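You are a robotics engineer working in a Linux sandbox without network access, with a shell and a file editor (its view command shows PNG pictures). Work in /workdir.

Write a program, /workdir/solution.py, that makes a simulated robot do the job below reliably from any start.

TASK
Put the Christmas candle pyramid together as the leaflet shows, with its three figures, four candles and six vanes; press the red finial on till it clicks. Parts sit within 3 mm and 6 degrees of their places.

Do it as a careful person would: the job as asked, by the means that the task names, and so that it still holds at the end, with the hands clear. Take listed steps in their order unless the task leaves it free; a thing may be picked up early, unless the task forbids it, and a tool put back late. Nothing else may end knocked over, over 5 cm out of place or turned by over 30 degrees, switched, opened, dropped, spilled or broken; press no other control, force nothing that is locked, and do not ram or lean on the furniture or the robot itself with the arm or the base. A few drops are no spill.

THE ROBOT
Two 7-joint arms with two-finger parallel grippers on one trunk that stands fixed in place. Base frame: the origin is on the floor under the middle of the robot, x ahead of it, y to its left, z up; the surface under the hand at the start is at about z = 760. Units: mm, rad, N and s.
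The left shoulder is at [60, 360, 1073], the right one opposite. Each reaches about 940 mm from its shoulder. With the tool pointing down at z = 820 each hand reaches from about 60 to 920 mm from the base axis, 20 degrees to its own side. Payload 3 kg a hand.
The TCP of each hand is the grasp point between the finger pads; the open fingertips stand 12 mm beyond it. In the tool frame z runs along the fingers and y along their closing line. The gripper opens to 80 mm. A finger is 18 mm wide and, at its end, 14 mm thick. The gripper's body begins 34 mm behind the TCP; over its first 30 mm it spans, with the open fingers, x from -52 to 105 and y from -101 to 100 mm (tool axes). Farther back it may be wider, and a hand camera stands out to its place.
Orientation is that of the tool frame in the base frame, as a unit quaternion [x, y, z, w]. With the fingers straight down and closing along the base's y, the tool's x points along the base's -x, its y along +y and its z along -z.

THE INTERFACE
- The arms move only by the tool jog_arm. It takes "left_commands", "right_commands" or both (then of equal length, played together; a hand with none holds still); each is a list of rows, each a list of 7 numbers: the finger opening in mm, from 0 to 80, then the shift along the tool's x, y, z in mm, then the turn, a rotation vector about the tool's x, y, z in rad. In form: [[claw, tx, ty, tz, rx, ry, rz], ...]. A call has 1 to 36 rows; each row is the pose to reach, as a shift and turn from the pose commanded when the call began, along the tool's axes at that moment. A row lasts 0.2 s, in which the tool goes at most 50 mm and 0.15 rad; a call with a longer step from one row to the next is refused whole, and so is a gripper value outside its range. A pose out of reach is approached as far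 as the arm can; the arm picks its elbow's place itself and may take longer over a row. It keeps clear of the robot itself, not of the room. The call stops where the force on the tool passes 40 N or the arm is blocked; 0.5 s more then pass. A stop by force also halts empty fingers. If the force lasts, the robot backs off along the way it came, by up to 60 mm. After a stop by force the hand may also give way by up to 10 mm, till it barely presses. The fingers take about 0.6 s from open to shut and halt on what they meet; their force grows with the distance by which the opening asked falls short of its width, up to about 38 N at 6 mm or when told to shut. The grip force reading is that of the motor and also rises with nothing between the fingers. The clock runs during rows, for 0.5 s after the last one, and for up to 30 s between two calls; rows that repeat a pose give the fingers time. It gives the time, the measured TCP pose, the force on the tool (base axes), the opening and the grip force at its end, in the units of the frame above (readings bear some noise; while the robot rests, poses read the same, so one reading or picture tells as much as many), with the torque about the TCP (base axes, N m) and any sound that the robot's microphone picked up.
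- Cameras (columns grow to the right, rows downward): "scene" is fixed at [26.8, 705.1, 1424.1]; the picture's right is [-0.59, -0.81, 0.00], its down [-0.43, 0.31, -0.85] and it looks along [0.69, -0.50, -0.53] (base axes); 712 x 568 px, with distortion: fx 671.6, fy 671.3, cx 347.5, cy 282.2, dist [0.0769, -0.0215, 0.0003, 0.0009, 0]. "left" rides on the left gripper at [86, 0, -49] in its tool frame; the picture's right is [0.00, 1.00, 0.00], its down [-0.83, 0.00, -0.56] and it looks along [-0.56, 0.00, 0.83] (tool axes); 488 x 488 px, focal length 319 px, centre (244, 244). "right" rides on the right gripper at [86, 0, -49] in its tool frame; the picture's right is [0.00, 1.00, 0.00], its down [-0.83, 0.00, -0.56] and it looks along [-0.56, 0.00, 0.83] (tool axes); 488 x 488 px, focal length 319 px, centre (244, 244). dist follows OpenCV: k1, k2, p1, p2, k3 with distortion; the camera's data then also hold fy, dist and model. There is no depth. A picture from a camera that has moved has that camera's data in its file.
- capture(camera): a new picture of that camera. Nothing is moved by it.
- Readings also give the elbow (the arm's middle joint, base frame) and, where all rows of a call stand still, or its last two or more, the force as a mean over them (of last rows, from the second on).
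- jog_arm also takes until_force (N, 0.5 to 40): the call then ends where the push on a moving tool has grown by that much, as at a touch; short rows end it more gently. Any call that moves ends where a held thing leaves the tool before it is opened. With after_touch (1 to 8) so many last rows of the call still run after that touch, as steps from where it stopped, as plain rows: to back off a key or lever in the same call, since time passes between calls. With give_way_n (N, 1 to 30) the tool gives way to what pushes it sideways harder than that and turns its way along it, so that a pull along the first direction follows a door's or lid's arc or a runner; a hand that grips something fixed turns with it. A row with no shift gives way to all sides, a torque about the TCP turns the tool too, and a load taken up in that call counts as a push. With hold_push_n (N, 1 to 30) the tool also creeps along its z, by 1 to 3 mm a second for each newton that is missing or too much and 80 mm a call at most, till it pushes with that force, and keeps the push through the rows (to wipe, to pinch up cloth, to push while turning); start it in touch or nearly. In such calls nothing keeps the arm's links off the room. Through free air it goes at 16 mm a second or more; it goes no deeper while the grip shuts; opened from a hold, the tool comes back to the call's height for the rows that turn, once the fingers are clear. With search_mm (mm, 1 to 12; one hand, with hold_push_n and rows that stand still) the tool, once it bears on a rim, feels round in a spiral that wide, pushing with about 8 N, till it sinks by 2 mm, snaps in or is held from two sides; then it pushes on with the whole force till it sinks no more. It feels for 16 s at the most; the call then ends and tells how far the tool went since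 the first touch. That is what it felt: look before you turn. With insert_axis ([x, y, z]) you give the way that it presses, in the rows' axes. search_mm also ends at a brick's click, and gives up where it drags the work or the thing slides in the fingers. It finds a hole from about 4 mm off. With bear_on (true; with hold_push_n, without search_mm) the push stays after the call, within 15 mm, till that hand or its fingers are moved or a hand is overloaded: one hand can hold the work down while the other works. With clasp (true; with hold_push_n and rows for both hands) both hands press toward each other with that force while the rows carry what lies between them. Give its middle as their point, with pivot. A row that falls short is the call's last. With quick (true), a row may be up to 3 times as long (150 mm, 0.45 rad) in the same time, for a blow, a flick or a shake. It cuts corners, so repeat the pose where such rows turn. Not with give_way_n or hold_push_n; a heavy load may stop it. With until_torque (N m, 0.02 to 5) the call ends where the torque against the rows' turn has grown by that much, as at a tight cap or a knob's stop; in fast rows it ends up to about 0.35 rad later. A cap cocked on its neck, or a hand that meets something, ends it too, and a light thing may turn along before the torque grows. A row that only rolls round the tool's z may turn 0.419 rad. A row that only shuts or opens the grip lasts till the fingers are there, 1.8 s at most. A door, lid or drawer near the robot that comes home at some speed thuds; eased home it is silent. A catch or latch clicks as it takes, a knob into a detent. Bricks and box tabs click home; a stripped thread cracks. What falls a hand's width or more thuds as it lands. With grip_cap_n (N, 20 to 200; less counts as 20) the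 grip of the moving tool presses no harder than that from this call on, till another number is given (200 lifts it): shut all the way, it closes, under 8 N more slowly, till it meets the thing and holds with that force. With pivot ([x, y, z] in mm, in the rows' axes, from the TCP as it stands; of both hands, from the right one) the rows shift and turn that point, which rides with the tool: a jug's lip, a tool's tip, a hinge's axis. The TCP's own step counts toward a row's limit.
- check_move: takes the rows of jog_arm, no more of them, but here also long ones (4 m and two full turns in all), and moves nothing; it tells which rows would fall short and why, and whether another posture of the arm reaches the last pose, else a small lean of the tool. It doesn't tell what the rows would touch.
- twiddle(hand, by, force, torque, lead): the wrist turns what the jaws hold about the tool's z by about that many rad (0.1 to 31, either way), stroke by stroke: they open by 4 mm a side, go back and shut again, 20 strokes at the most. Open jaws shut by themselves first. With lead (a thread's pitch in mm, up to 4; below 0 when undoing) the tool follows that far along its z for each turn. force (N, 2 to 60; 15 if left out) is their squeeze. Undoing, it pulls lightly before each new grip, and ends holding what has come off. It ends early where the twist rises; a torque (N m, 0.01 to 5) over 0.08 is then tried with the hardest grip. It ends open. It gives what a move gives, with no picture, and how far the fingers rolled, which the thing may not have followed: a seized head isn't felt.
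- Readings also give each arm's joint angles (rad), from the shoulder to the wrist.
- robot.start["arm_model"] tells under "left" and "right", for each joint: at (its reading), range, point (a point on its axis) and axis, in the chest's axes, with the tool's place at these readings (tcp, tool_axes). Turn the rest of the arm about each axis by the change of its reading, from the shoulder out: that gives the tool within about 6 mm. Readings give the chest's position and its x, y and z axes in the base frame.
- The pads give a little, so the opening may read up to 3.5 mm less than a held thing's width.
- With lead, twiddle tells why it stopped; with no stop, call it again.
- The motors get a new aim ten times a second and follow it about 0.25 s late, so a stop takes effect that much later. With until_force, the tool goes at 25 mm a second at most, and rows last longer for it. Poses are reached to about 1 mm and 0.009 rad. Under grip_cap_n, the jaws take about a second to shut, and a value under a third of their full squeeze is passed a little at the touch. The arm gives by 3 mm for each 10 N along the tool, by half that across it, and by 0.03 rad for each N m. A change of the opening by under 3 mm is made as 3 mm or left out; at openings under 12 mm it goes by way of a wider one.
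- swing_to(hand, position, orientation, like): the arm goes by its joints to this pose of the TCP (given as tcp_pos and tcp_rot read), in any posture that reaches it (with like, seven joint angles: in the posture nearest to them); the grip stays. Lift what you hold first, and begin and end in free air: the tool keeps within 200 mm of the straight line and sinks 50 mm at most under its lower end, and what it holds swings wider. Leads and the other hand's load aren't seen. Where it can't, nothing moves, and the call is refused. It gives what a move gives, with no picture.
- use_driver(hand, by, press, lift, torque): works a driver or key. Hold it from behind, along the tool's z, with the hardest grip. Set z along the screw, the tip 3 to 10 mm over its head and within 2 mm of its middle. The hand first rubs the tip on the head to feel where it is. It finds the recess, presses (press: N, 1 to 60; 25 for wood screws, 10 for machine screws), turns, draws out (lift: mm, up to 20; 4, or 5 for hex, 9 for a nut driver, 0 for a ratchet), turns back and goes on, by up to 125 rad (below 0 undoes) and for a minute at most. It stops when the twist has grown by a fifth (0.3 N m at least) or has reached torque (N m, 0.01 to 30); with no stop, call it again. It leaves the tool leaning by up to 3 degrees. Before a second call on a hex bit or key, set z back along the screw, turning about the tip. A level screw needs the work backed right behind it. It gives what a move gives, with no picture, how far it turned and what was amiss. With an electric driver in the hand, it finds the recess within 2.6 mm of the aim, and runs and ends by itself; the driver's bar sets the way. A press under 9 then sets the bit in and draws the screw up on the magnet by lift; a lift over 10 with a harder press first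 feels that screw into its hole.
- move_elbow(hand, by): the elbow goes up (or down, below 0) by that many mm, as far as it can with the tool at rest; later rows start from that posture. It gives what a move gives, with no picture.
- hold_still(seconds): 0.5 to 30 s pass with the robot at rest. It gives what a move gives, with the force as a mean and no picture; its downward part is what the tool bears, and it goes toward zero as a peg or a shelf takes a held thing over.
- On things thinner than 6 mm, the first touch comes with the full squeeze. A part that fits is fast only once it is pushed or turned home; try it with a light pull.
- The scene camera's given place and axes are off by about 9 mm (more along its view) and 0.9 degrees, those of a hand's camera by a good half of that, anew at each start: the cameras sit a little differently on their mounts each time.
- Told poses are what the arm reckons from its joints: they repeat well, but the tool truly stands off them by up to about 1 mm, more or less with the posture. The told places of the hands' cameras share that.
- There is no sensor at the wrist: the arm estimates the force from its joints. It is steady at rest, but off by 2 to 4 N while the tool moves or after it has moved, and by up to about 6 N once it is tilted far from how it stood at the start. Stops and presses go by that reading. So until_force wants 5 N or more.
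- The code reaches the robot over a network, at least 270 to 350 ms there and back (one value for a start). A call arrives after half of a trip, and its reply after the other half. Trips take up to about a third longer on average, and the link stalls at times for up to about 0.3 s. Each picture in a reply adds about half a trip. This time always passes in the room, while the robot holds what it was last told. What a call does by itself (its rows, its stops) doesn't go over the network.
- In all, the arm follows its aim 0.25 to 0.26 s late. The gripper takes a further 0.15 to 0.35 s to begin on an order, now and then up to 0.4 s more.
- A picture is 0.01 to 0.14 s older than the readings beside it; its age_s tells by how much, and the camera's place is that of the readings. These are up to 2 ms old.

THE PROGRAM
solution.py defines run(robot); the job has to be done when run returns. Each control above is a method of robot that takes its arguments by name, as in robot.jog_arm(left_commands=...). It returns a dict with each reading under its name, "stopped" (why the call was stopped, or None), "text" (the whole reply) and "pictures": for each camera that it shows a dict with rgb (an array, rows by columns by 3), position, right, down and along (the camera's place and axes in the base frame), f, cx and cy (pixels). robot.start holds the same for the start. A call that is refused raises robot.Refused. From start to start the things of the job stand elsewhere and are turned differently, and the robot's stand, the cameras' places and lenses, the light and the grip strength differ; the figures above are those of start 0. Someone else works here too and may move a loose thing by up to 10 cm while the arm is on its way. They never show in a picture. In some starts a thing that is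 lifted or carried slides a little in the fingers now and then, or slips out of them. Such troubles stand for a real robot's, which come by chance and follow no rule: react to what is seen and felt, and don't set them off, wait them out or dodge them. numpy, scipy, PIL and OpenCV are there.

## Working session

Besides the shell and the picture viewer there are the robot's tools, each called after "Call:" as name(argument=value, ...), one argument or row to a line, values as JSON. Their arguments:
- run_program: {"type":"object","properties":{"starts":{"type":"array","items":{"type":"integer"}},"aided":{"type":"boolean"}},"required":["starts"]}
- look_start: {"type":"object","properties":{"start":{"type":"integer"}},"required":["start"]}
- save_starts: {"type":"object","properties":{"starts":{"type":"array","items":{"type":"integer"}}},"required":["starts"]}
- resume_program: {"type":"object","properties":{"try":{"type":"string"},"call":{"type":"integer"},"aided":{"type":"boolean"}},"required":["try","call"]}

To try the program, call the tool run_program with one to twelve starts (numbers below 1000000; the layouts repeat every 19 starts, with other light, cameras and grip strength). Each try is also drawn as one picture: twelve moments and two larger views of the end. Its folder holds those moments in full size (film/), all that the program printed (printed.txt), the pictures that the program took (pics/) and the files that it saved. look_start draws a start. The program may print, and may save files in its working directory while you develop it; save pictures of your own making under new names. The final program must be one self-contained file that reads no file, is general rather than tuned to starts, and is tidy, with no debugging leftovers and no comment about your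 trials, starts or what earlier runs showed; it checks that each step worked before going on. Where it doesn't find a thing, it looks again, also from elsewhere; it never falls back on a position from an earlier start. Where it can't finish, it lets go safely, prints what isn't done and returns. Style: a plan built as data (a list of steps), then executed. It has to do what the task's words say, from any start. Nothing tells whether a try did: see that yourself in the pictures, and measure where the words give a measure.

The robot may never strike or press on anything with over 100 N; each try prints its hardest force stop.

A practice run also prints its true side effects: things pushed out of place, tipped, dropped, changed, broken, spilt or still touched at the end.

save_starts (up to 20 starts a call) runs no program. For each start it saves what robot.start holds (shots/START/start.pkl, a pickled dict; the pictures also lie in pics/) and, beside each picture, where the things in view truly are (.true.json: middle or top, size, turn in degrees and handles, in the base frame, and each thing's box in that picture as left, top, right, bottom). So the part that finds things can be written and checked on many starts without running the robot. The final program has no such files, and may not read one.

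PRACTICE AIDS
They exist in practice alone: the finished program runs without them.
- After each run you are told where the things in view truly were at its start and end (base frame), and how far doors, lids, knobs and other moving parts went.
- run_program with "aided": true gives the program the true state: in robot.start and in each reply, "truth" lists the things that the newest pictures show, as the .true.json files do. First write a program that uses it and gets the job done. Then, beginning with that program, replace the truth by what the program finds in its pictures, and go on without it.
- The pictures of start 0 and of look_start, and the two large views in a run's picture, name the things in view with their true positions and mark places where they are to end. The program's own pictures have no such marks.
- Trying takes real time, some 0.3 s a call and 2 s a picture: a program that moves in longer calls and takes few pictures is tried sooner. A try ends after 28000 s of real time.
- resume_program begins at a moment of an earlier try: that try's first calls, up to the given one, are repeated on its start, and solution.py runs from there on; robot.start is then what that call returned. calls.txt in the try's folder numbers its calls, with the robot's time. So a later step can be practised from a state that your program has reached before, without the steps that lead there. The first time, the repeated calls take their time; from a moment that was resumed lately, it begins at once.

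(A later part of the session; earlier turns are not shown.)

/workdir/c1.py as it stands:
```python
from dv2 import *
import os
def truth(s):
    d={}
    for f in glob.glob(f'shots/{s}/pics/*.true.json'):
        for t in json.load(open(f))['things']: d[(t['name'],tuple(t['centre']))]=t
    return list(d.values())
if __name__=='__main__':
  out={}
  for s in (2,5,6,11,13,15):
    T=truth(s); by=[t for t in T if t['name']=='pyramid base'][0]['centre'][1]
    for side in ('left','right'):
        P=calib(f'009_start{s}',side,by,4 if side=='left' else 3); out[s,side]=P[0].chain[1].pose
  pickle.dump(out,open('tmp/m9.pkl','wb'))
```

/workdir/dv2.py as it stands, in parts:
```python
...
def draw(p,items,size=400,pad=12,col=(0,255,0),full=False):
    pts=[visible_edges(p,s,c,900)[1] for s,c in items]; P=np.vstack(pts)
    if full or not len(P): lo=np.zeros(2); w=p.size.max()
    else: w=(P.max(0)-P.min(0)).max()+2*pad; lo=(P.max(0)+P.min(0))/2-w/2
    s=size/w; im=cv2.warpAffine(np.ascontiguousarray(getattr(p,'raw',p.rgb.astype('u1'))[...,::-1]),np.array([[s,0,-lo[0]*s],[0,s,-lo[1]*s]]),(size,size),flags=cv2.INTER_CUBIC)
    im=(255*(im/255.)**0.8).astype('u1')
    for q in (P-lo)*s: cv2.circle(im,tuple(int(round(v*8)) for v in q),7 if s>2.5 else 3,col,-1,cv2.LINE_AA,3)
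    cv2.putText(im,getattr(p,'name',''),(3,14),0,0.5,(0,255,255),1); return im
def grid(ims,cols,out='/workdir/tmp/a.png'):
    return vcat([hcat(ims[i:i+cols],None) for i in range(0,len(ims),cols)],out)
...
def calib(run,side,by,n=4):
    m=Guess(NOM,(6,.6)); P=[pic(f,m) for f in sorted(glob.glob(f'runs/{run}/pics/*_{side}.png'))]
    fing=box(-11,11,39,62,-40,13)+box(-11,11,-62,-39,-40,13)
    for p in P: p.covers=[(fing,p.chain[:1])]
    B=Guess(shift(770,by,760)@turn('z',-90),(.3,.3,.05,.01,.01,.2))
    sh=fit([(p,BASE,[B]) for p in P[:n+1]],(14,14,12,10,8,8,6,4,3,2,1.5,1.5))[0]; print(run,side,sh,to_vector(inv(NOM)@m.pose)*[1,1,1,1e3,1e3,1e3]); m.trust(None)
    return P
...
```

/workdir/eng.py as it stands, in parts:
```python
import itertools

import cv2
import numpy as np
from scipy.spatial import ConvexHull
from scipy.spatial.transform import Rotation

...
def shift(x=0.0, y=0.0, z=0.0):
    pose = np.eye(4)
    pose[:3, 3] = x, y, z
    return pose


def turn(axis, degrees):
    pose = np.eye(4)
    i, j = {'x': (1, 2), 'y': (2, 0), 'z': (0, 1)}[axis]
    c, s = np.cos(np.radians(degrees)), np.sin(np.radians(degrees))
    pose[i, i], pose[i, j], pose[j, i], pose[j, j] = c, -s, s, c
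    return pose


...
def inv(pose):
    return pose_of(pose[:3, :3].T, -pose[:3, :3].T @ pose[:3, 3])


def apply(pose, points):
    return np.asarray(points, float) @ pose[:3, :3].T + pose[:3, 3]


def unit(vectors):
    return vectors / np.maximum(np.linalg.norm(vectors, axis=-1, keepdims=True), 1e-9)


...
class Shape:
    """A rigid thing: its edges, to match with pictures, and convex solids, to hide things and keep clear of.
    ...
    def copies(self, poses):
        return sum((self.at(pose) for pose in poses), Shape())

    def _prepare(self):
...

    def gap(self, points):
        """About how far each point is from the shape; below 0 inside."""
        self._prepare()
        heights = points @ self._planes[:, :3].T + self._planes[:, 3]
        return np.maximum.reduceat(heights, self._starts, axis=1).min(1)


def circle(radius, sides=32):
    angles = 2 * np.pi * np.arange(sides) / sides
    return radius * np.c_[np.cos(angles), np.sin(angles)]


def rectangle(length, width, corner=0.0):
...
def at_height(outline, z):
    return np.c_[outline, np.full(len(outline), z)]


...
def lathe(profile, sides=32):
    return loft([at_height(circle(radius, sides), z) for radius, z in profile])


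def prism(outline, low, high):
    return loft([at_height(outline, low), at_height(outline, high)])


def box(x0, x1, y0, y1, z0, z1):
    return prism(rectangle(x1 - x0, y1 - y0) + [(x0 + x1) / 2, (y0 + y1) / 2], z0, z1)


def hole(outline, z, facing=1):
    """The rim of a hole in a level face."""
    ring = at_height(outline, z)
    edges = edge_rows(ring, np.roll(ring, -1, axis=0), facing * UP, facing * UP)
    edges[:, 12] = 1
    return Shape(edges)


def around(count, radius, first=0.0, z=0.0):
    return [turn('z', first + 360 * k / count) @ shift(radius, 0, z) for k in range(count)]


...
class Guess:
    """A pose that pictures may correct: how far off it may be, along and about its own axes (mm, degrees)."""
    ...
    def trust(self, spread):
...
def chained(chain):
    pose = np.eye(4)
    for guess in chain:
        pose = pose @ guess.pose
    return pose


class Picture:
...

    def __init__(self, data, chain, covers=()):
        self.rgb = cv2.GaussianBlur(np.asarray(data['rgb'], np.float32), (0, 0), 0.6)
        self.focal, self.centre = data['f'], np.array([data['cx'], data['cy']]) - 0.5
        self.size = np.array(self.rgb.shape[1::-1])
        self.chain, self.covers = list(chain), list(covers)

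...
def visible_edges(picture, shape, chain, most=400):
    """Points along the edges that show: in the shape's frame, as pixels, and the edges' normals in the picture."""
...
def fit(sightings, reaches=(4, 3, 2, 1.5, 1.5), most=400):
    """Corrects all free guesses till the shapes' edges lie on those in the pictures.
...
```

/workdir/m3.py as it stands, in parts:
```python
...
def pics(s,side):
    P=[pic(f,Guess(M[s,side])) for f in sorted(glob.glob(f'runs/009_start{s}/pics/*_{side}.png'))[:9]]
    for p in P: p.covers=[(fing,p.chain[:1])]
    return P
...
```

View /workdir/tmp/a.png

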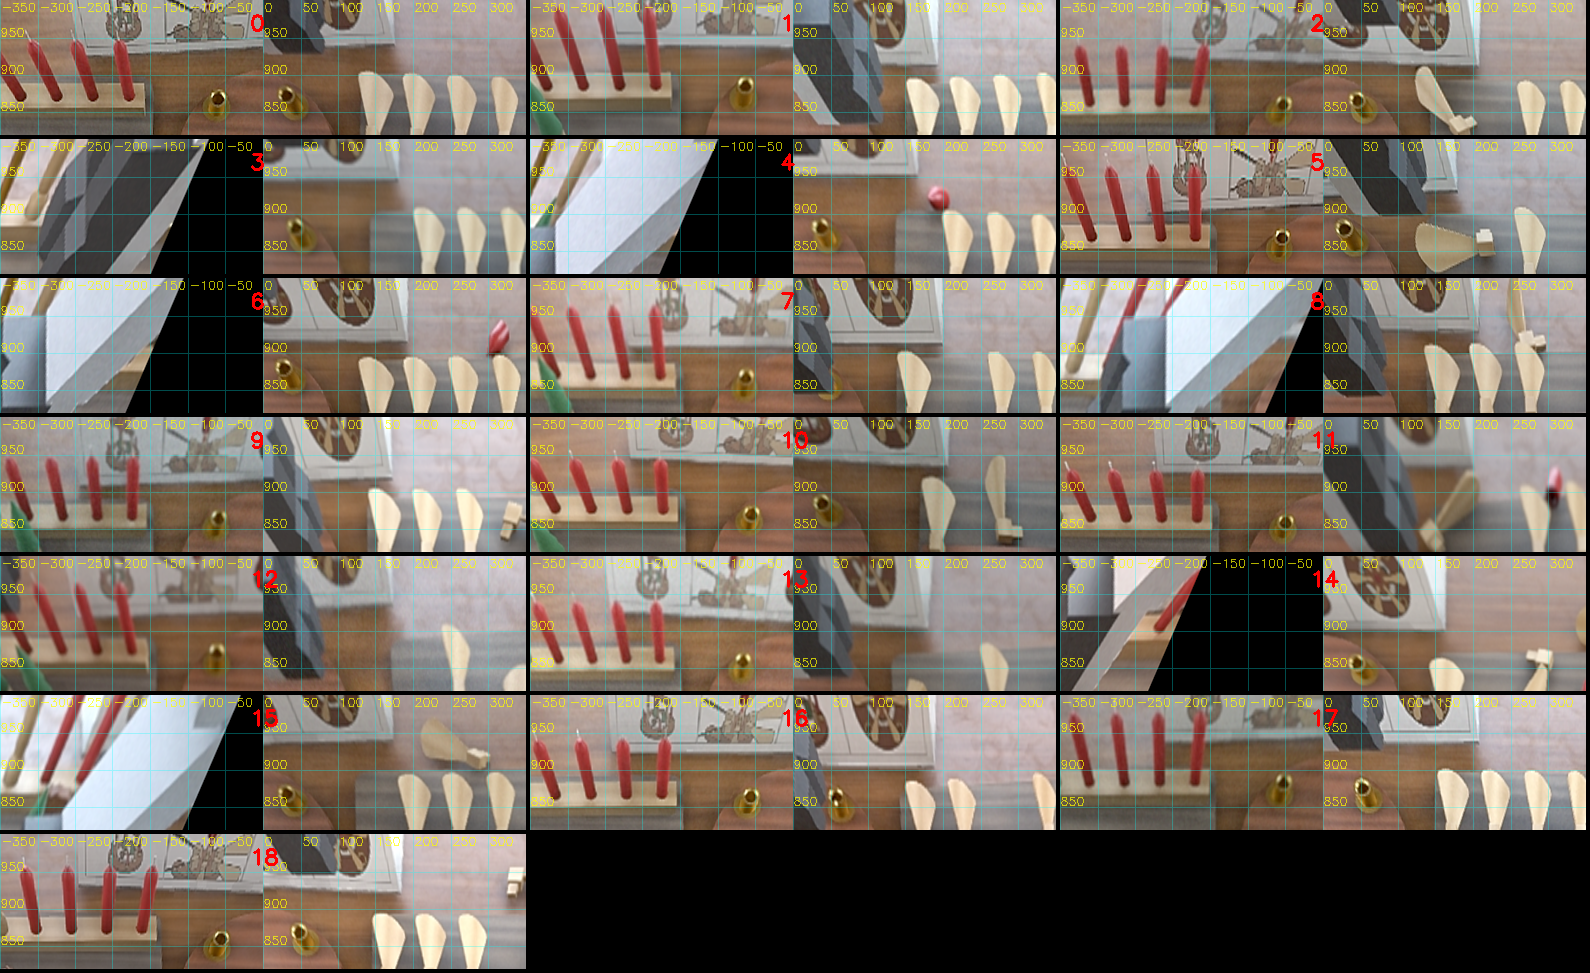

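```bash
cd /workdir; python - <<'E'
import re
s=open('src/a_geom.py').read()
s=s.replace("import itertools\n\nimport cv2","import functools\nimport itertools\n\nimport cv2")
s=s.replace("from scipy.spatial import ConvexHull\n","from scipy.spatial import ConvexHull, cKDTree\n")
old=s[s.index("    def gap(self, points):"):s.index("def circle(")]
new='''    def gap(self, points, reach=np.inf):
        """About how far each point is from the shape, below 0 inside; beyond the reach only roughly."""
        self._prepare()
        gaps = np.maximum(self.low - points, points - self.high).max(1)
        near = gaps < reach
        if near.any():
            heights = points[near] @ self._planes[:, :3].T + self._planes[:, 3]
            gaps[near] = np.maximum.reduceat(heights, self._starts, axis=1).min(1)
        return gaps

    @functools.lru_cache(maxsize=200)
    def skin(self, spacing):
        """Points all over the surface, about so far apart."""
        corners, others = [], []
        for solid in self.solids:
            corners.append(solid)
            for triangle in solid[ConvexHull(solid).simplices]:
                steps = int(2 * np.ptp(triangle, axis=0).max() / spacing) + 1
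                i, j = np.tril_indices(steps + 1)
                others.append(np.c_[steps - i, i - j, j] @ triangle / steps)
        points = np.vstack(corners + others)
        points = points[np.sort(np.unique(np.round(points / spacing), axis=0, return_index=True)[1])]
        return points[self.gap(points) > -0.5]


'''
s=s.replace(old,new)
s=s.replace('''def unit(vectors):''','''def along(pose, distance):
    """The pose, moved along its own z."""
    return pose @ shift(0, 0, distance)


def unit(vectors):''')
open('src/a_geom.py','w').write(s)
s=open('src/b_fit.py').read() if False else None
E
grep -n "along" src/a_geom.py src/b_fit.py | head -20
cat > src/c_parts.py <<'E'
# ---------------------------------------------------------------- the kit, each part upright in its own frame

TABLE = 760.0


class Kind:
    """A sort of thing: its shape, the colours at some of its points, how it can rest, and how it can be gripped.

    spins are the turns that leave it looking the same; heights are those over the table at which it may rest."""

    def __init__(self, name, shape, marks, rests=(np.eye(4),), spins=(np.eye(4),), grips=(), heights=(0, 10)):
        self.name, self.shape, self.spins, self.grips, self.heights = name, shape, list(spins), list(grips), heights
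        self.marks = [(colour, np.array(points, float).reshape(-1, 3)) for colour, points in marks]
        corners = np.vstack(shape.solids)
        self.rests = [shift(0, 0, -apply(rest, corners)[:, 2].min()) @ rest for rest in rests]


class Grip:
    """The tool's pose in a part's frame, the part's width between the pads, and how much the grip is disliked."""

    def __init__(self, pose, width, cost):
        self.pose, self.width, self.cost = pose, width, cost


def pinches(frame, width, tilts, cost=0.0, turns=(0,), offsets=(0,)):
    """Grips that close along the frame's y, with the pads' middle at its origin or short of it by an offset."""
    return [Grip(frame @ turn('z', yaw) @ turn('y', 180 + tilt) @ shift(0, 0, -3.5 - offset), width,
                 cost + abs(tilt) / 60 + offset / 4)
            for yaw in turns for tilt in tilts for offset in offsets]


def plate(outline, low, high):
    """A flat piece of which only the upper rim shows well."""
    return Shape([], prism(outline, low, high).solids) + hole(outline, high)


def mirrored(half):
    return np.array([(x, -y) for x, y in half] + half[::-1], float)


def ring_of(count, radius, first=0.0, z=0.0):
    return [pose[:3, 3] for pose in around(count, radius, first, z)]


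def axis_points(*heights):
    return [(0, 0, z) for z in heights]


UPRIGHT, LYING, UPTURNED = np.eye(4), turn('y', 90), turn('x', 180)
ROUND = around(36, 0)
SLIGHT, STEEP = range(-40, 41, 10), range(-90, 91, 10)

CUPS = around(4, 93.5, 45, 19)
PILLAR_HOLES = around(2, 78, 0, 18)
RECESSES = around(3, 40, -90, 11)
SLOTS = around(6, 30, 0, 17)
BLADE = shift(0, 0, 11.6) @ turn('x', 30)
FOOT = lathe([(13, 0), (13, 8)], 24)
PILLAR_HALF = [(3.8, 0), (5, 1.2), (5, 11), (10, 11), (10, 22), (6.6, 27), (7.8, 36), (7.8, 62), (7, 72)]
BEAR_SIDE = [(-13.2, 8), (8.3, 8), (9, 19.5), (16.5, 21.3), (17.5, 23.5), (11.5, 31), (3.8, 32), (-10.5, 31),
             (-15, 27), (-15.8, 18.5)]
BOARD = turn('y', 27.3)

MAT = Kind('mat', plate(rectangle(269.6, 319.8, 16.2), 0, 10),
           [('grey', at_height(np.vstack([rectangle(250, 300), rectangle(258, 120), rectangle(100, 308)]), 10))],
           spins=around(2, 0), heights=(0,))
LEAFLET = Kind('leaflet', box(0, 3, -212, 212, 0, 300).at(BOARD),
               [('grey white', apply(BOARD, [(0, y, z) for y in (-204, -100, 0, 100, 204) for z in (6, 30)]))],
               heights=(0,))
PIN_RACK = Kind('pin rack', prism(rectangle(30.3, 304), 0, 13.5),
                [('pale', [(x, y, 13.5) for x in (-11, 11) for y in range(-148, 149, 37)])],
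                spins=around(2, 0), heights=(10,))
VANE_RACK = Kind('vane rack', prism(rectangle(28, 301), 0, 15.5),
                 [('brown', [(x, y, 15.5) for x in (-10, 10) for y in (-146, -102, -51, 0, 51, 102, 146)])],
                 spins=around(2, 0), heights=(10,))
BASE = Kind('base', plate(circle(115, 96), 0, 18) + hole(circle(5.3), 0).copies(PILLAR_HOLES)
            + lathe([(16.1, 18), (16.1, 22), (7.3, 22), (6.3, 21), (6.3, 18)])
            + lathe([(16.9, -1), (16.9, 0), (10.5, 0), (10.5, 14), (8.6, 14), (7.4, 12.8), (7.4, 0)]).copies(CUPS),
            [('brass', ring_of(4, 11, 0, 21)), ('brass', ring_of(4, 105, 45, 21) + ring_of(4, 82, 45, 21)),
             ('dark', ring_of(2, 78, 0, 18))], spins=around(2, 0), heights=(0,))
TURNTABLE = Kind('turntable', lathe([(60.1, 0), (60.1, 11)], 64) + hole(circle(13.45), 0).copies(RECESSES)
                 + lathe([(11.5, 11), (11.5, 30), (7.4, 30), (6.4, 29), (6.4, 11)]) + hole(circle(6.4), 0, -1),
                 [('pale', ring_of(3, 9, 0, 27)), ('white', ring_of(12, 56, 0, 11))], spins=around(3, 0),
                 grips=pinches(shift(0, 0, 22), 23, SLIGHT, turns=range(0, 120, 15)))
SPINDLE = Kind('spindle', lathe([(4.8, 0), (6, 1.2), (6, 172), (4, 172), (4, 207), (3, 208)], 24),
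               [('brass', axis_points(100, 20, 45, 70, 130, 165, 185, 204))], [UPRIGHT, LYING], ROUND,
               pinches(shift(0, 0, 183), 8, SLIGHT) + pinches(shift(0, 0, 155), 12, STEEP)
               + pinches(shift(0, 0, 100), 12, STEEP, 0.5))
SPRUCE = Kind('spruce', FOOT + lathe([(14.1, 13), (9.7, 29), (12.1, 29), (7, 44), (9.1, 44), (0.7, 66)], 24),
              [('green', axis_points(32, 46, 58) + ring_of(4, 9, 0, 19))], [UPRIGHT, turn('y', 92)], ROUND,
              pinches(shift(0, 0, 31), 23, STEEP) + pinches(shift(0, 0, 18), 27, STEEP, 0.5)
              + pinches(shift(0, 0, 46), 17, STEEP, 1.0) + pinches(shift(0, 0, 3), 26, range(60, 181, 15), 0.5))
BEAR = Kind('bear', FOOT + prism(np.array(BEAR_SIDE), -6, 6).at(turn('x', 90)),
            [('brown', [(x, 0, z) for x in (0, -11, 10) for z in (28, 22)]),
             ('pale', [(x, y, 6) for x in (0, -5, 5) for y in (-10, 10)])],
            [UPRIGHT, turn('x', 105), turn('x', -105)],
            grips=pinches(shift(-2, 0, 23), 12, STEEP, turns=(0, 180))
            + pinches(shift(0, 0, 3) @ turn('z', 90), 26, range(60, 301, 15), 0.5, turns=(0, 180)))
PILLAR = Kind('pillar', lathe(PILLAR_HALF + [(9, 76)] + [(radius, 152 - z) for radius, z in PILLAR_HALF[::-1]], 24),
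              [('pale', axis_points(76, 18, 45, 105, 135, 148))], [UPRIGHT, LYING],
              ROUND + [spin @ shift(0, 0, 152) @ UPTURNED for spin in ROUND],
              pinches(shift(0, 0, 135.5), 20, SLIGHT) + pinches(shift(0, 0, 103), 15.5, STEEP), heights=(0, 13))
BEAM = Kind('beam', prism(rectangle(188.5, 28, 12), 0, 12) + sum(
    (hole(circle(6.6), z, facing) + hole(circle(5.4), z, facing).copies(around(2, 78))
     for z, facing in ((12, 1), (0, -1))), Shape()),
    [('dark', [(x, 0, 12) for x in (0, -78, 78)]),
     ('brown', [(x, y, 12) for x in (-88, -55, -20, 20, 55, 88) for y in (-8, 8)])],
    spins=around(2, 0) + [spin @ shift(0, 0, 12) @ UPTURNED for spin in around(2, 0)], heights=(0, 5, 10),
    grips=sum((pinches(shift(x, 0, 11), 28, SLIGHT, abs(x) / 50) for x in range(-60, 61, 15)), []))
CANDLE = Kind('candle', lathe([(7, 0), (7, 68), (2, 75)], 24) + Shape([], box(-1, 1, -1, 1, 75, 83).solids),
              [('red', axis_points(40, 17, 28, 55, 70))], [UPRIGHT, LYING], ROUND,
              pinches(shift(0, 0, 58), 14, STEEP, offsets=(0, 4)) + pinches(shift(0, 0, 34), 14, STEEP, 0.5))
HUB = Kind('hub', lathe([(42.1, 0), (42.1, 17)], 48) + lathe([(10, 17), (10, 26)]) + hole(circle(4.2), 26)
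           + hole(circle(4.2), 0, -1) + hole(rectangle(12.4, 6.5), 0).copies(SLOTS),
           [('dark', ring_of(6, 30, 0, 17)), ('brown', ring_of(6, 37, 30, 17) + ring_of(6, 18, 0, 17))],
           spins=around(6, 0), heights=(0, 5, 10),
           grips=pinches(shift(0, 0, 28), 20, SLIGHT, turns=range(0, 60, 15))
           + pinches(shift(30, 0, 8.5) @ turn('x', 90) @ turn('y', 90), 17, (-30, 0, 30), 2.0, turns=(0, 180)))
VANE = Kind('vane', box(-7.7, 10.8, -5.95, 5.95, 0, 18.1) + box(-5.85, 5.85, -2.9, 2.9, -14.7, 0)
            + prism(mirrored([(10.8, 5.5), (63.5, 18.4), (69.5, 18.15), (74.5, 14.4), (78.4, 9.5), (81.4, 3)]),
                    -0.95, 0.95).at(BLADE),
            [('pale', [(1.5, 0, 9), (-4, 0, 15), (0, 0, -3)]), ('pale', [(0, 0, -11)]),
             ('pale', apply(BLADE, [(25, 0, 0), (45, -9, 0), (45, 9, 0), (65, -13, 0), (65, 13, 0), (77, 0, 0)]))],
            [UPRIGHT] + [turn('y', -8) @ turn('x', roll) for roll in (90, -90)] + [turn('x', 160), turn('x', -30)])
FINIAL = Kind('finial', lathe([(9.45, 0), (9.45, 20), (4.5, 28), (1, 36)], 24) + hole(circle(4), 0, -1),
              [('red', axis_points(12, 22, 30) + ring_of(4, 6, 0, 4))], [LYING, UPRIGHT], ROUND)
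E
cat > src/d_find.py <<'E'
# ---------------------------------------------------------------- finding things

COLOURS = {  # log(red / green), log(blue / green), log(green), and their spreads
    'table': ((0.35, -0.39, 4.45), (0.05, 0.09, 0.25)), 'glare': ((0.20, -0.10, 4.9), (0.06, 0.08, 0.25)),
    'grey': ((0.08, -0.08, 4.45), (0.05, 0.06, 0.45)), 'white': ((-0.04, 0.04, 5.3), (0.04, 0.04, 0.25)),
    'brown': ((0.40, -0.21, 4.35), (0.08, 0.07, 0.35)), 'pale': ((0.16, -0.32, 5.0), (0.055, 0.07, 0.4)),
    'brass': ((0.25, -0.95, 4.4), (0.10, 0.30, 0.5)), 'dark': ((0.50, -0.35, 2.5), (0.30, 0.30, 0.5)),
    'red': ((1.20, -0.08, 3.6), (0.35, 0.12, 0.5)), 'green': ((-0.60, -0.40, 4.4), (0.20, 0.12, 0.5))}
CELL = 2.0


def log_colours(rgb):
    logs = np.log(rgb + 4)
    return np.stack([logs[..., 0] - logs[..., 1], logs[..., 2] - logs[..., 1], logs[..., 1]], -1)


@functools.lru_cache(maxsize=16)
def colour_maps(picture):
    """For each colour, how likely each pixel has it."""
    features = log_colours(picture.rgb) - np.float32(picture.cast)
    odds = np.stack([-0.5 * (((features - np.float32(mean)) / np.float32(spread)) ** 2).sum(-1)
                     - np.float32(np.log(np.prod(spread))) for mean, spread in COLOURS.values()])
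    odds = np.exp(odds - odds.max(0))
    return dict(zip(COLOURS, odds / odds.sum(0)))


def outline_mask(picture, things):
    """Where the things, each a shape and its chain, show in the picture."""
    mask = np.zeros(picture.rgb.shape[:2], np.uint8)
    for shape, chain in things:
        view = inv(picture.pose) @ chained(chain)
        for solid in shape.solids:
            seen = apply(view, solid)
            if seen[:, 2].max() > 20:
                pixels = np.clip(picture.pixels(np.c_[seen[:, :2], np.maximum(seen[:, 2], 5)]), -2e4, 2e4)
                cv2.fillConvexPoly(mask, cv2.convexHull(np.round(pixels).astype(np.int32)), 1)
    return cv2.dilate(mask, np.ones((3, 3), np.uint8))


class Evidence:
    """What several pictures say of the colour at points in space, where nothing known is in the way."""

    def __init__(self, pictures, low, high):
        self.pictures, self.low = pictures, np.array(low, float)
        self.size = np.ceil((np.array(high) - low) / CELL).astype(int)
        self.clear = [1 - outline_mask(picture, picture.covers).astype(np.float32) for picture in pictures]
        self.layers = {}

    def layer(self, colours, level):
        """The evidence over a level plane: the mean for the colours, and the count of pictures that tell."""
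        if (colours, level) not in self.layers:
            total = 0
            for picture, clear in zip(self.pictures, self.clear):
                plane = inv(picture.pose)[:3] @ [[CELL, 0, self.low[0]], [0, CELL, self.low[1]],
                                                 [0, 0, TABLE + 3.0 * level], [0, 0, 1]]
                lens = np.array([[picture.focal, 0, picture.centre[0]], [0, picture.focal, picture.centre[1]], [0, 0, 1]])
                odds = sum(colour_maps(picture)[colour] for colour in colours.split())
                warped = cv2.warpPerspective(np.dstack([odds * clear, clear]), lens @ plane, tuple(self.size),
                                             flags=cv2.INTER_LINEAR | cv2.WARP_INVERSE_MAP)
                depth = np.add.outer(plane[2, 1] * np.arange(self.size[1]), plane[2, 0] * np.arange(self.size[0]))
                total = total + warped * np.float32(np.where(depth + plane[2, 2] > 30, 1, 0))[..., None]
            self.layers[colours, level] = (total[..., 0] + 0.03) / (total[..., 1] + 0.1)
        return self.layers[colours, level]

    def at(self, colours, spots, offset):
        """The evidence at a point's offset from each of the spots, which are (x, y)."""
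        cells = np.clip(np.round((spots + offset[:2] - self.low) / CELL).astype(int), 0, self.size - 1)
        return self.layer(colours, round((offset[2] - TABLE) / 3))[cells[:, 1], cells[:, 0]]

    def score(self, groups, pose, spots):
        """How well the groups of points agree with the pictures, with the pose moved to each of the spots."""
        means = [np.mean([self.at(colours, spots, point) for point in apply(pose, points)], axis=0)
                 for colours, points in groups]
        return np.mean(means[:-1], axis=0) - 0.7 * means[-1]


@functools.lru_cache(maxsize=None)
def template(kind, which):
    """A kind's marks for one of its rests, and last the points round it that should differ in colour."""
    rest, (colours, inner) = kind.rests[which], kind.marks[-1]
    inner, skin = apply(rest, inner), cKDTree(apply(rest, kind.shape.skin(max(2, kind.shape._prepare().radius / 40)))[:, :2])
    outer = []
    for point, way in itertools.product(inner, circle(1, 4)):
        steps = point[:2] + np.arange(2, 24)[:, None] * way
        outside = steps[skin.query(steps)[0] > 4.5]
        outer += [np.r_[step, point[2]] for step in outside[:1]]
    outer = np.array(outer or [inner.mean(0) + (2 * kind.shape.radius, 0, 0)])
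    return kind.marks + [(colours, apply(inv(rest), outer[::len(outer) // 24 + 1]))]


def apart(kind, a, b):
    """How far two poses of a kind are from being the same, in mm at its corners."""
    corners = kind.shape._prepare().corners[::len(kind.shape.corners) // 12 + 1]
    moved = np.einsum('sij,pj->spi', (b @ np.array(kind.spins))[:, :3], np.c_[corners, np.ones(len(corners))])
    return np.linalg.norm(moved - apply(a, corners), axis=2).max(1).min()


def proposals(kind, evidence, heights, most):
    """The poses at which the colours suit the kind best."""
    found = []
    for which, height in itertools.product(range(len(kind.rests)), heights):
        groups, rest = template(kind, which), shift(0, 0, TABLE + height) @ kind.rests[which]
        anchor = apply(rest, groups[0][1][0])
        rest = shift(*-anchor[:2]) @ rest
        layer = evidence.layer(groups[0][0], round((anchor[2] - TABLE) / 3))
        stride = 1 + int(np.sqrt((layer > 0.45).sum() / 4000))
        spots = evidence.low + CELL * stride * np.argwhere(layer[::stride, ::stride] > 0.45)[:, ::-1]
        if not len(spots):
            continue
        repeats = sum(spin[2, 2] > 0 for spin in kind.spins) if rest[2, 2] > 0.99 else 1
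        step = min(15.0, 180 / kind.shape.radius + 1)
        for yaw in np.arange(0, 360 / repeats - 1e-6, step):
            scores = evidence.score(groups, turn('z', yaw) @ rest, spots)
            for _ in range(8):
                best = scores.argmax()
                if scores[best] < 0.25:
                    break
                found.append((scores[best], shift(*spots[best]) @ turn('z', yaw) @ rest))
                scores[np.linalg.norm(spots - spots[best], axis=1) < 14] = 0
    chosen = []
    for _, pose in sorted(found, key=lambda item: -item[0])[:60 * most]:
        if len(chosen) < most and all(apart(kind, pose, other) > 9 for other in chosen):
            chosen.append(pose)
    return chosen


def match(kind, guess, pictures, reaches=(6, 5, 4, 3, 2, 1.5), most=120):
    """Fits a guess at a thing to the pictures that show it best; gives the share of its edges that match."""
    middle = apply(guess.pose, kind.shape._prepare().middle)
    counts = [len(visible_edges(picture, kind.shape, [guess], 2000)[0])
              * (np.linalg.norm(picture.pose[:3, 3] - middle) < 700) for picture in pictures]
    best = [pictures[k] for k in np.argsort(counts)[::-1][:4] if counts[k] > 8]
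    shares, counts = fit([(picture, kind.shape, [guess]) for picture in best], reaches, most)
    return (shares @ counts) / (counts.sum() + 10)


def find(kind, pictures, low, high, count=1, heights=None):
    """The likeliest things of a kind between two corners (x, y), each as a score and a pose."""
    evidence = Evidence(pictures, np.subtract(low, 2 * kind.shape._prepare().radius),
                        np.add(high, 2 * kind.shape.radius))
    found = []
    for pose in proposals(kind, evidence, heights or kind.heights, 6 + 5 * count):
        which = np.argmax([rest[2, :3] @ pose[2, :3] for rest in kind.rests])
        guess = Guess(pose, (6, 12) if kind.grips or kind in (VANE, FINIAL) else (6, 6, 1, 0.3, 0.3, 3))
        share = match(kind, guess, pictures)
        colour = evidence.score(template(kind, which), guess.pose, np.zeros((1, 2)))[0]
        middle = apply(guess.pose, kind.shape.middle)[:2]
        if (middle > low).all() and (middle < high).all():
            found.append((share + 0.5 * colour, guess.pose, share, colour))
    chosen = []
    for item in sorted(found, key=lambda item: -item[0]):
        inner = apply(item[1], np.vstack([points for _, points in kind.marks]))
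        if all(np.median(kind.shape.gap(apply(inv(other[1]), inner))) > 5 for other in chosen):
            chosen.append(item)
    return chosen
E
python - <<'E'
s=open('/workdir/src/b_fit.py').read()
s=s.replace("def __init__(self, data, chain, covers=()):","def __init__(self, data, chain, covers=(), cast=(0, 0, 0)):").replace("self.chain, self.covers = list(chain), list(covers)","self.chain, self.covers, self.cast = list(chain), list(covers), cast")
open('/workdir/src/b_fit.py','w').write(s)
s=open('/workdir/src/a_geom.py').read()
s=s.replace('''def along(pose, distance):
    """The pose, moved along its own z."""
    return pose @ shift(0, 0, distance)


''','')
open('/workdir/src/a_geom.py','w').write(s)
E
cat src/a_geom.py src/b_fit.py src/c_parts.py src/d_find.py > eng.py
sed -i 's/(p,BASE,\[B\])/(p,BASE.shape,[B])/' dv2.py
cat > f1.py <<'E'
from m3 import *
import sys,time
ims=[]
for s in map(int,sys.argv[1:]):
    T=truth(s); by=[t for t in T if t['name']=='pyramid base'][0]['centre'][1]
    for side in ('left','right'):
        P=pics(s,side); P=P[5:] if side=='left' else P[4:]
        for p in P: p.chain[0].trust(None)
        lo,hi=((540,by-50),(960,by+520)) if side=='left' else ((540,by-560),(1100,by+130))
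        items=[]
        for kind,n in ([(MAT,1),(PIN_RACK,1),(TURNTABLE,1),(SPINDLE,1),(PILLAR,2),(CANDLE,4),(SPRUCE,2),(BEAR,1)] if side=='left' else [(MAT,1),(LEAFLET,1),(VANE_RACK,1),(BASE,1),(HUB,1),(BEAM,1),(VANE,6),(FINIAL,1)]):
            t=time.time(); F=find(kind,P,lo,hi,n)
            print(s,kind.name,'%.1fs'%(time.time()-t),' '.join(('' if k!=n else '|| ')+'%.2f/%.2f'%f[2:] for k,f in enumerate(F[:n+2])))
            for f in F[:n]:
                g=Guess(f[1]); items.append((kind.shape,[g]))
                if kind not in (MAT,LEAFLET):
                    for p in P: p.covers=p.covers+[items[-1]] if kind not in (PIN_RACK,VANE_RACK,BASE) else p.covers
        ims.append(draw(P[-2 if side=='right' else -1],items,500,full=True)); ims.append(draw(P[1],items,500,full=True))
grid(ims,4)
E
python f1.py 6 13
```

```text
src/a_geom.py:51:def along(pose, distance):
src/a_geom.py:52:    """The pose, moved along its own z."""
src/a_geom.py:115:        along = np.clip((rays @ (self.middle - eye)) / (rays * rays).sum(1), 0, 1)
src/a_geom.py:116:        near = np.linalg.norm(eye + along[:, None] * rays - self.middle, axis=1) < self.radius + 2
src/b_fit.py:4:    """A pose that pictures may correct: how far off it may be, along and about its own axes (mm, degrees)."""
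src/b_fit.py:69:    """Points along the edges that show: in the shape's frame, as pixels, and the edges' normals in the picture."""
src/b_fit.py:93:    """How far along each normal the likeliest edge lies, and how clear it is (0 to 1)."""
src/b_fit.py:96:    along = (normals @ [[0, 1.0], [-1.0, 0]])[:, None]
src/b_fit.py:97:    colours = (picture.sample(lines - along) + picture.sample(lines) + picture.sample(lines + along)) / 3
src/b_fit.py:109:    """How the edge points move along their normals with each guess that is free."""
6 mat 1.1s 0.71/0.80
6 pin rack 0.5s 0.71/0.29
6 turntable 0.8s 0.81/0.79
6 spindle 1.5s 
6 pillar 1.4s 0.26/0.60 0.22/0.58 || 0.26/0.51 0.23/0.03
6 candle 1.0s 0.62/0.71 0.56/0.77 0.53/0.79 0.52/0.77 || 0.29/0.56 0.28/0.51
6 spruce 0.7s 0.64/0.90 0.53/0.92
6 bear 0.9s 0.60/0.48 || 0.16/0.48 0.18/0.40
6 mat 1.0s 0.58/0.68 || 0.48/0.49
6 leaflet 1.0s 0.56/0.57 || 0.28/0.35 0.19/0.47
6 vane rack 0.6s 0.72/0.69 || 0.14/0.41 0.07/0.43
6 base 1.0s 0.65/0.71 || 0.09/0.47 0.06/0.51
6 hub 0.7s 0.79/0.77
6 beam 1.1s 0.69/0.70 || 0.14/0.25
6 vane 2.4s 0.70/0.77 0.72/0.59 0.70/0.57 0.68/0.55 0.67/0.55 0.30/0.54 || 0.22/0.59 0.21/0.59
6 finial 0.6s 0.67/0.84
13 mat 0.8s 0.70/0.79
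13 pin rack 0.4s 0.66/0.35
13 turntable 0.5s 0.73/0.83
13 spindle 1.2s 0.33/0.66
13 pillar 1.3s 0.26/0.67 0.24/0.70 || 0.23/0.56 0.23/0.11
13 candle 1.3s 0.61/0.76 0.57/0.79 0.58/0.70 0.52/0.75 || 0.36/0.49 0.27/0.52
13 spruce 0.8s 0.57/0.90 0.44/0.88
13 bear 0.7s 0.26/0.31 || 0.21/0.37 0.11/0.48
13 mat 0.9s 0.65/0.79 || 0.50/0.47
13 leaflet 0.9s 0.33/0.67 || 0.35/0.38 0.11/0.54
13 vane rack 0.5s 0.57/0.74 || 0.32/0.44 0.07/0.43
13 base 0.5s 0.49/0.68 || 0.08/0.62
13 hub 0.6s 0.66/0.76 || 0.19/0.43 0.07/0.24
13 beam 0.8s 0.74/0.59 || 0.36/0.25 0.11/0.27
13 vane 2.1s 0.67/0.80 0.57/0.73 0.38/0.69 0.19/0.77 0.16/0.77 0.19/0.70 || 0.19/0.64 0.18/0.66
13 finial 0.6s 0.56/0.91
```

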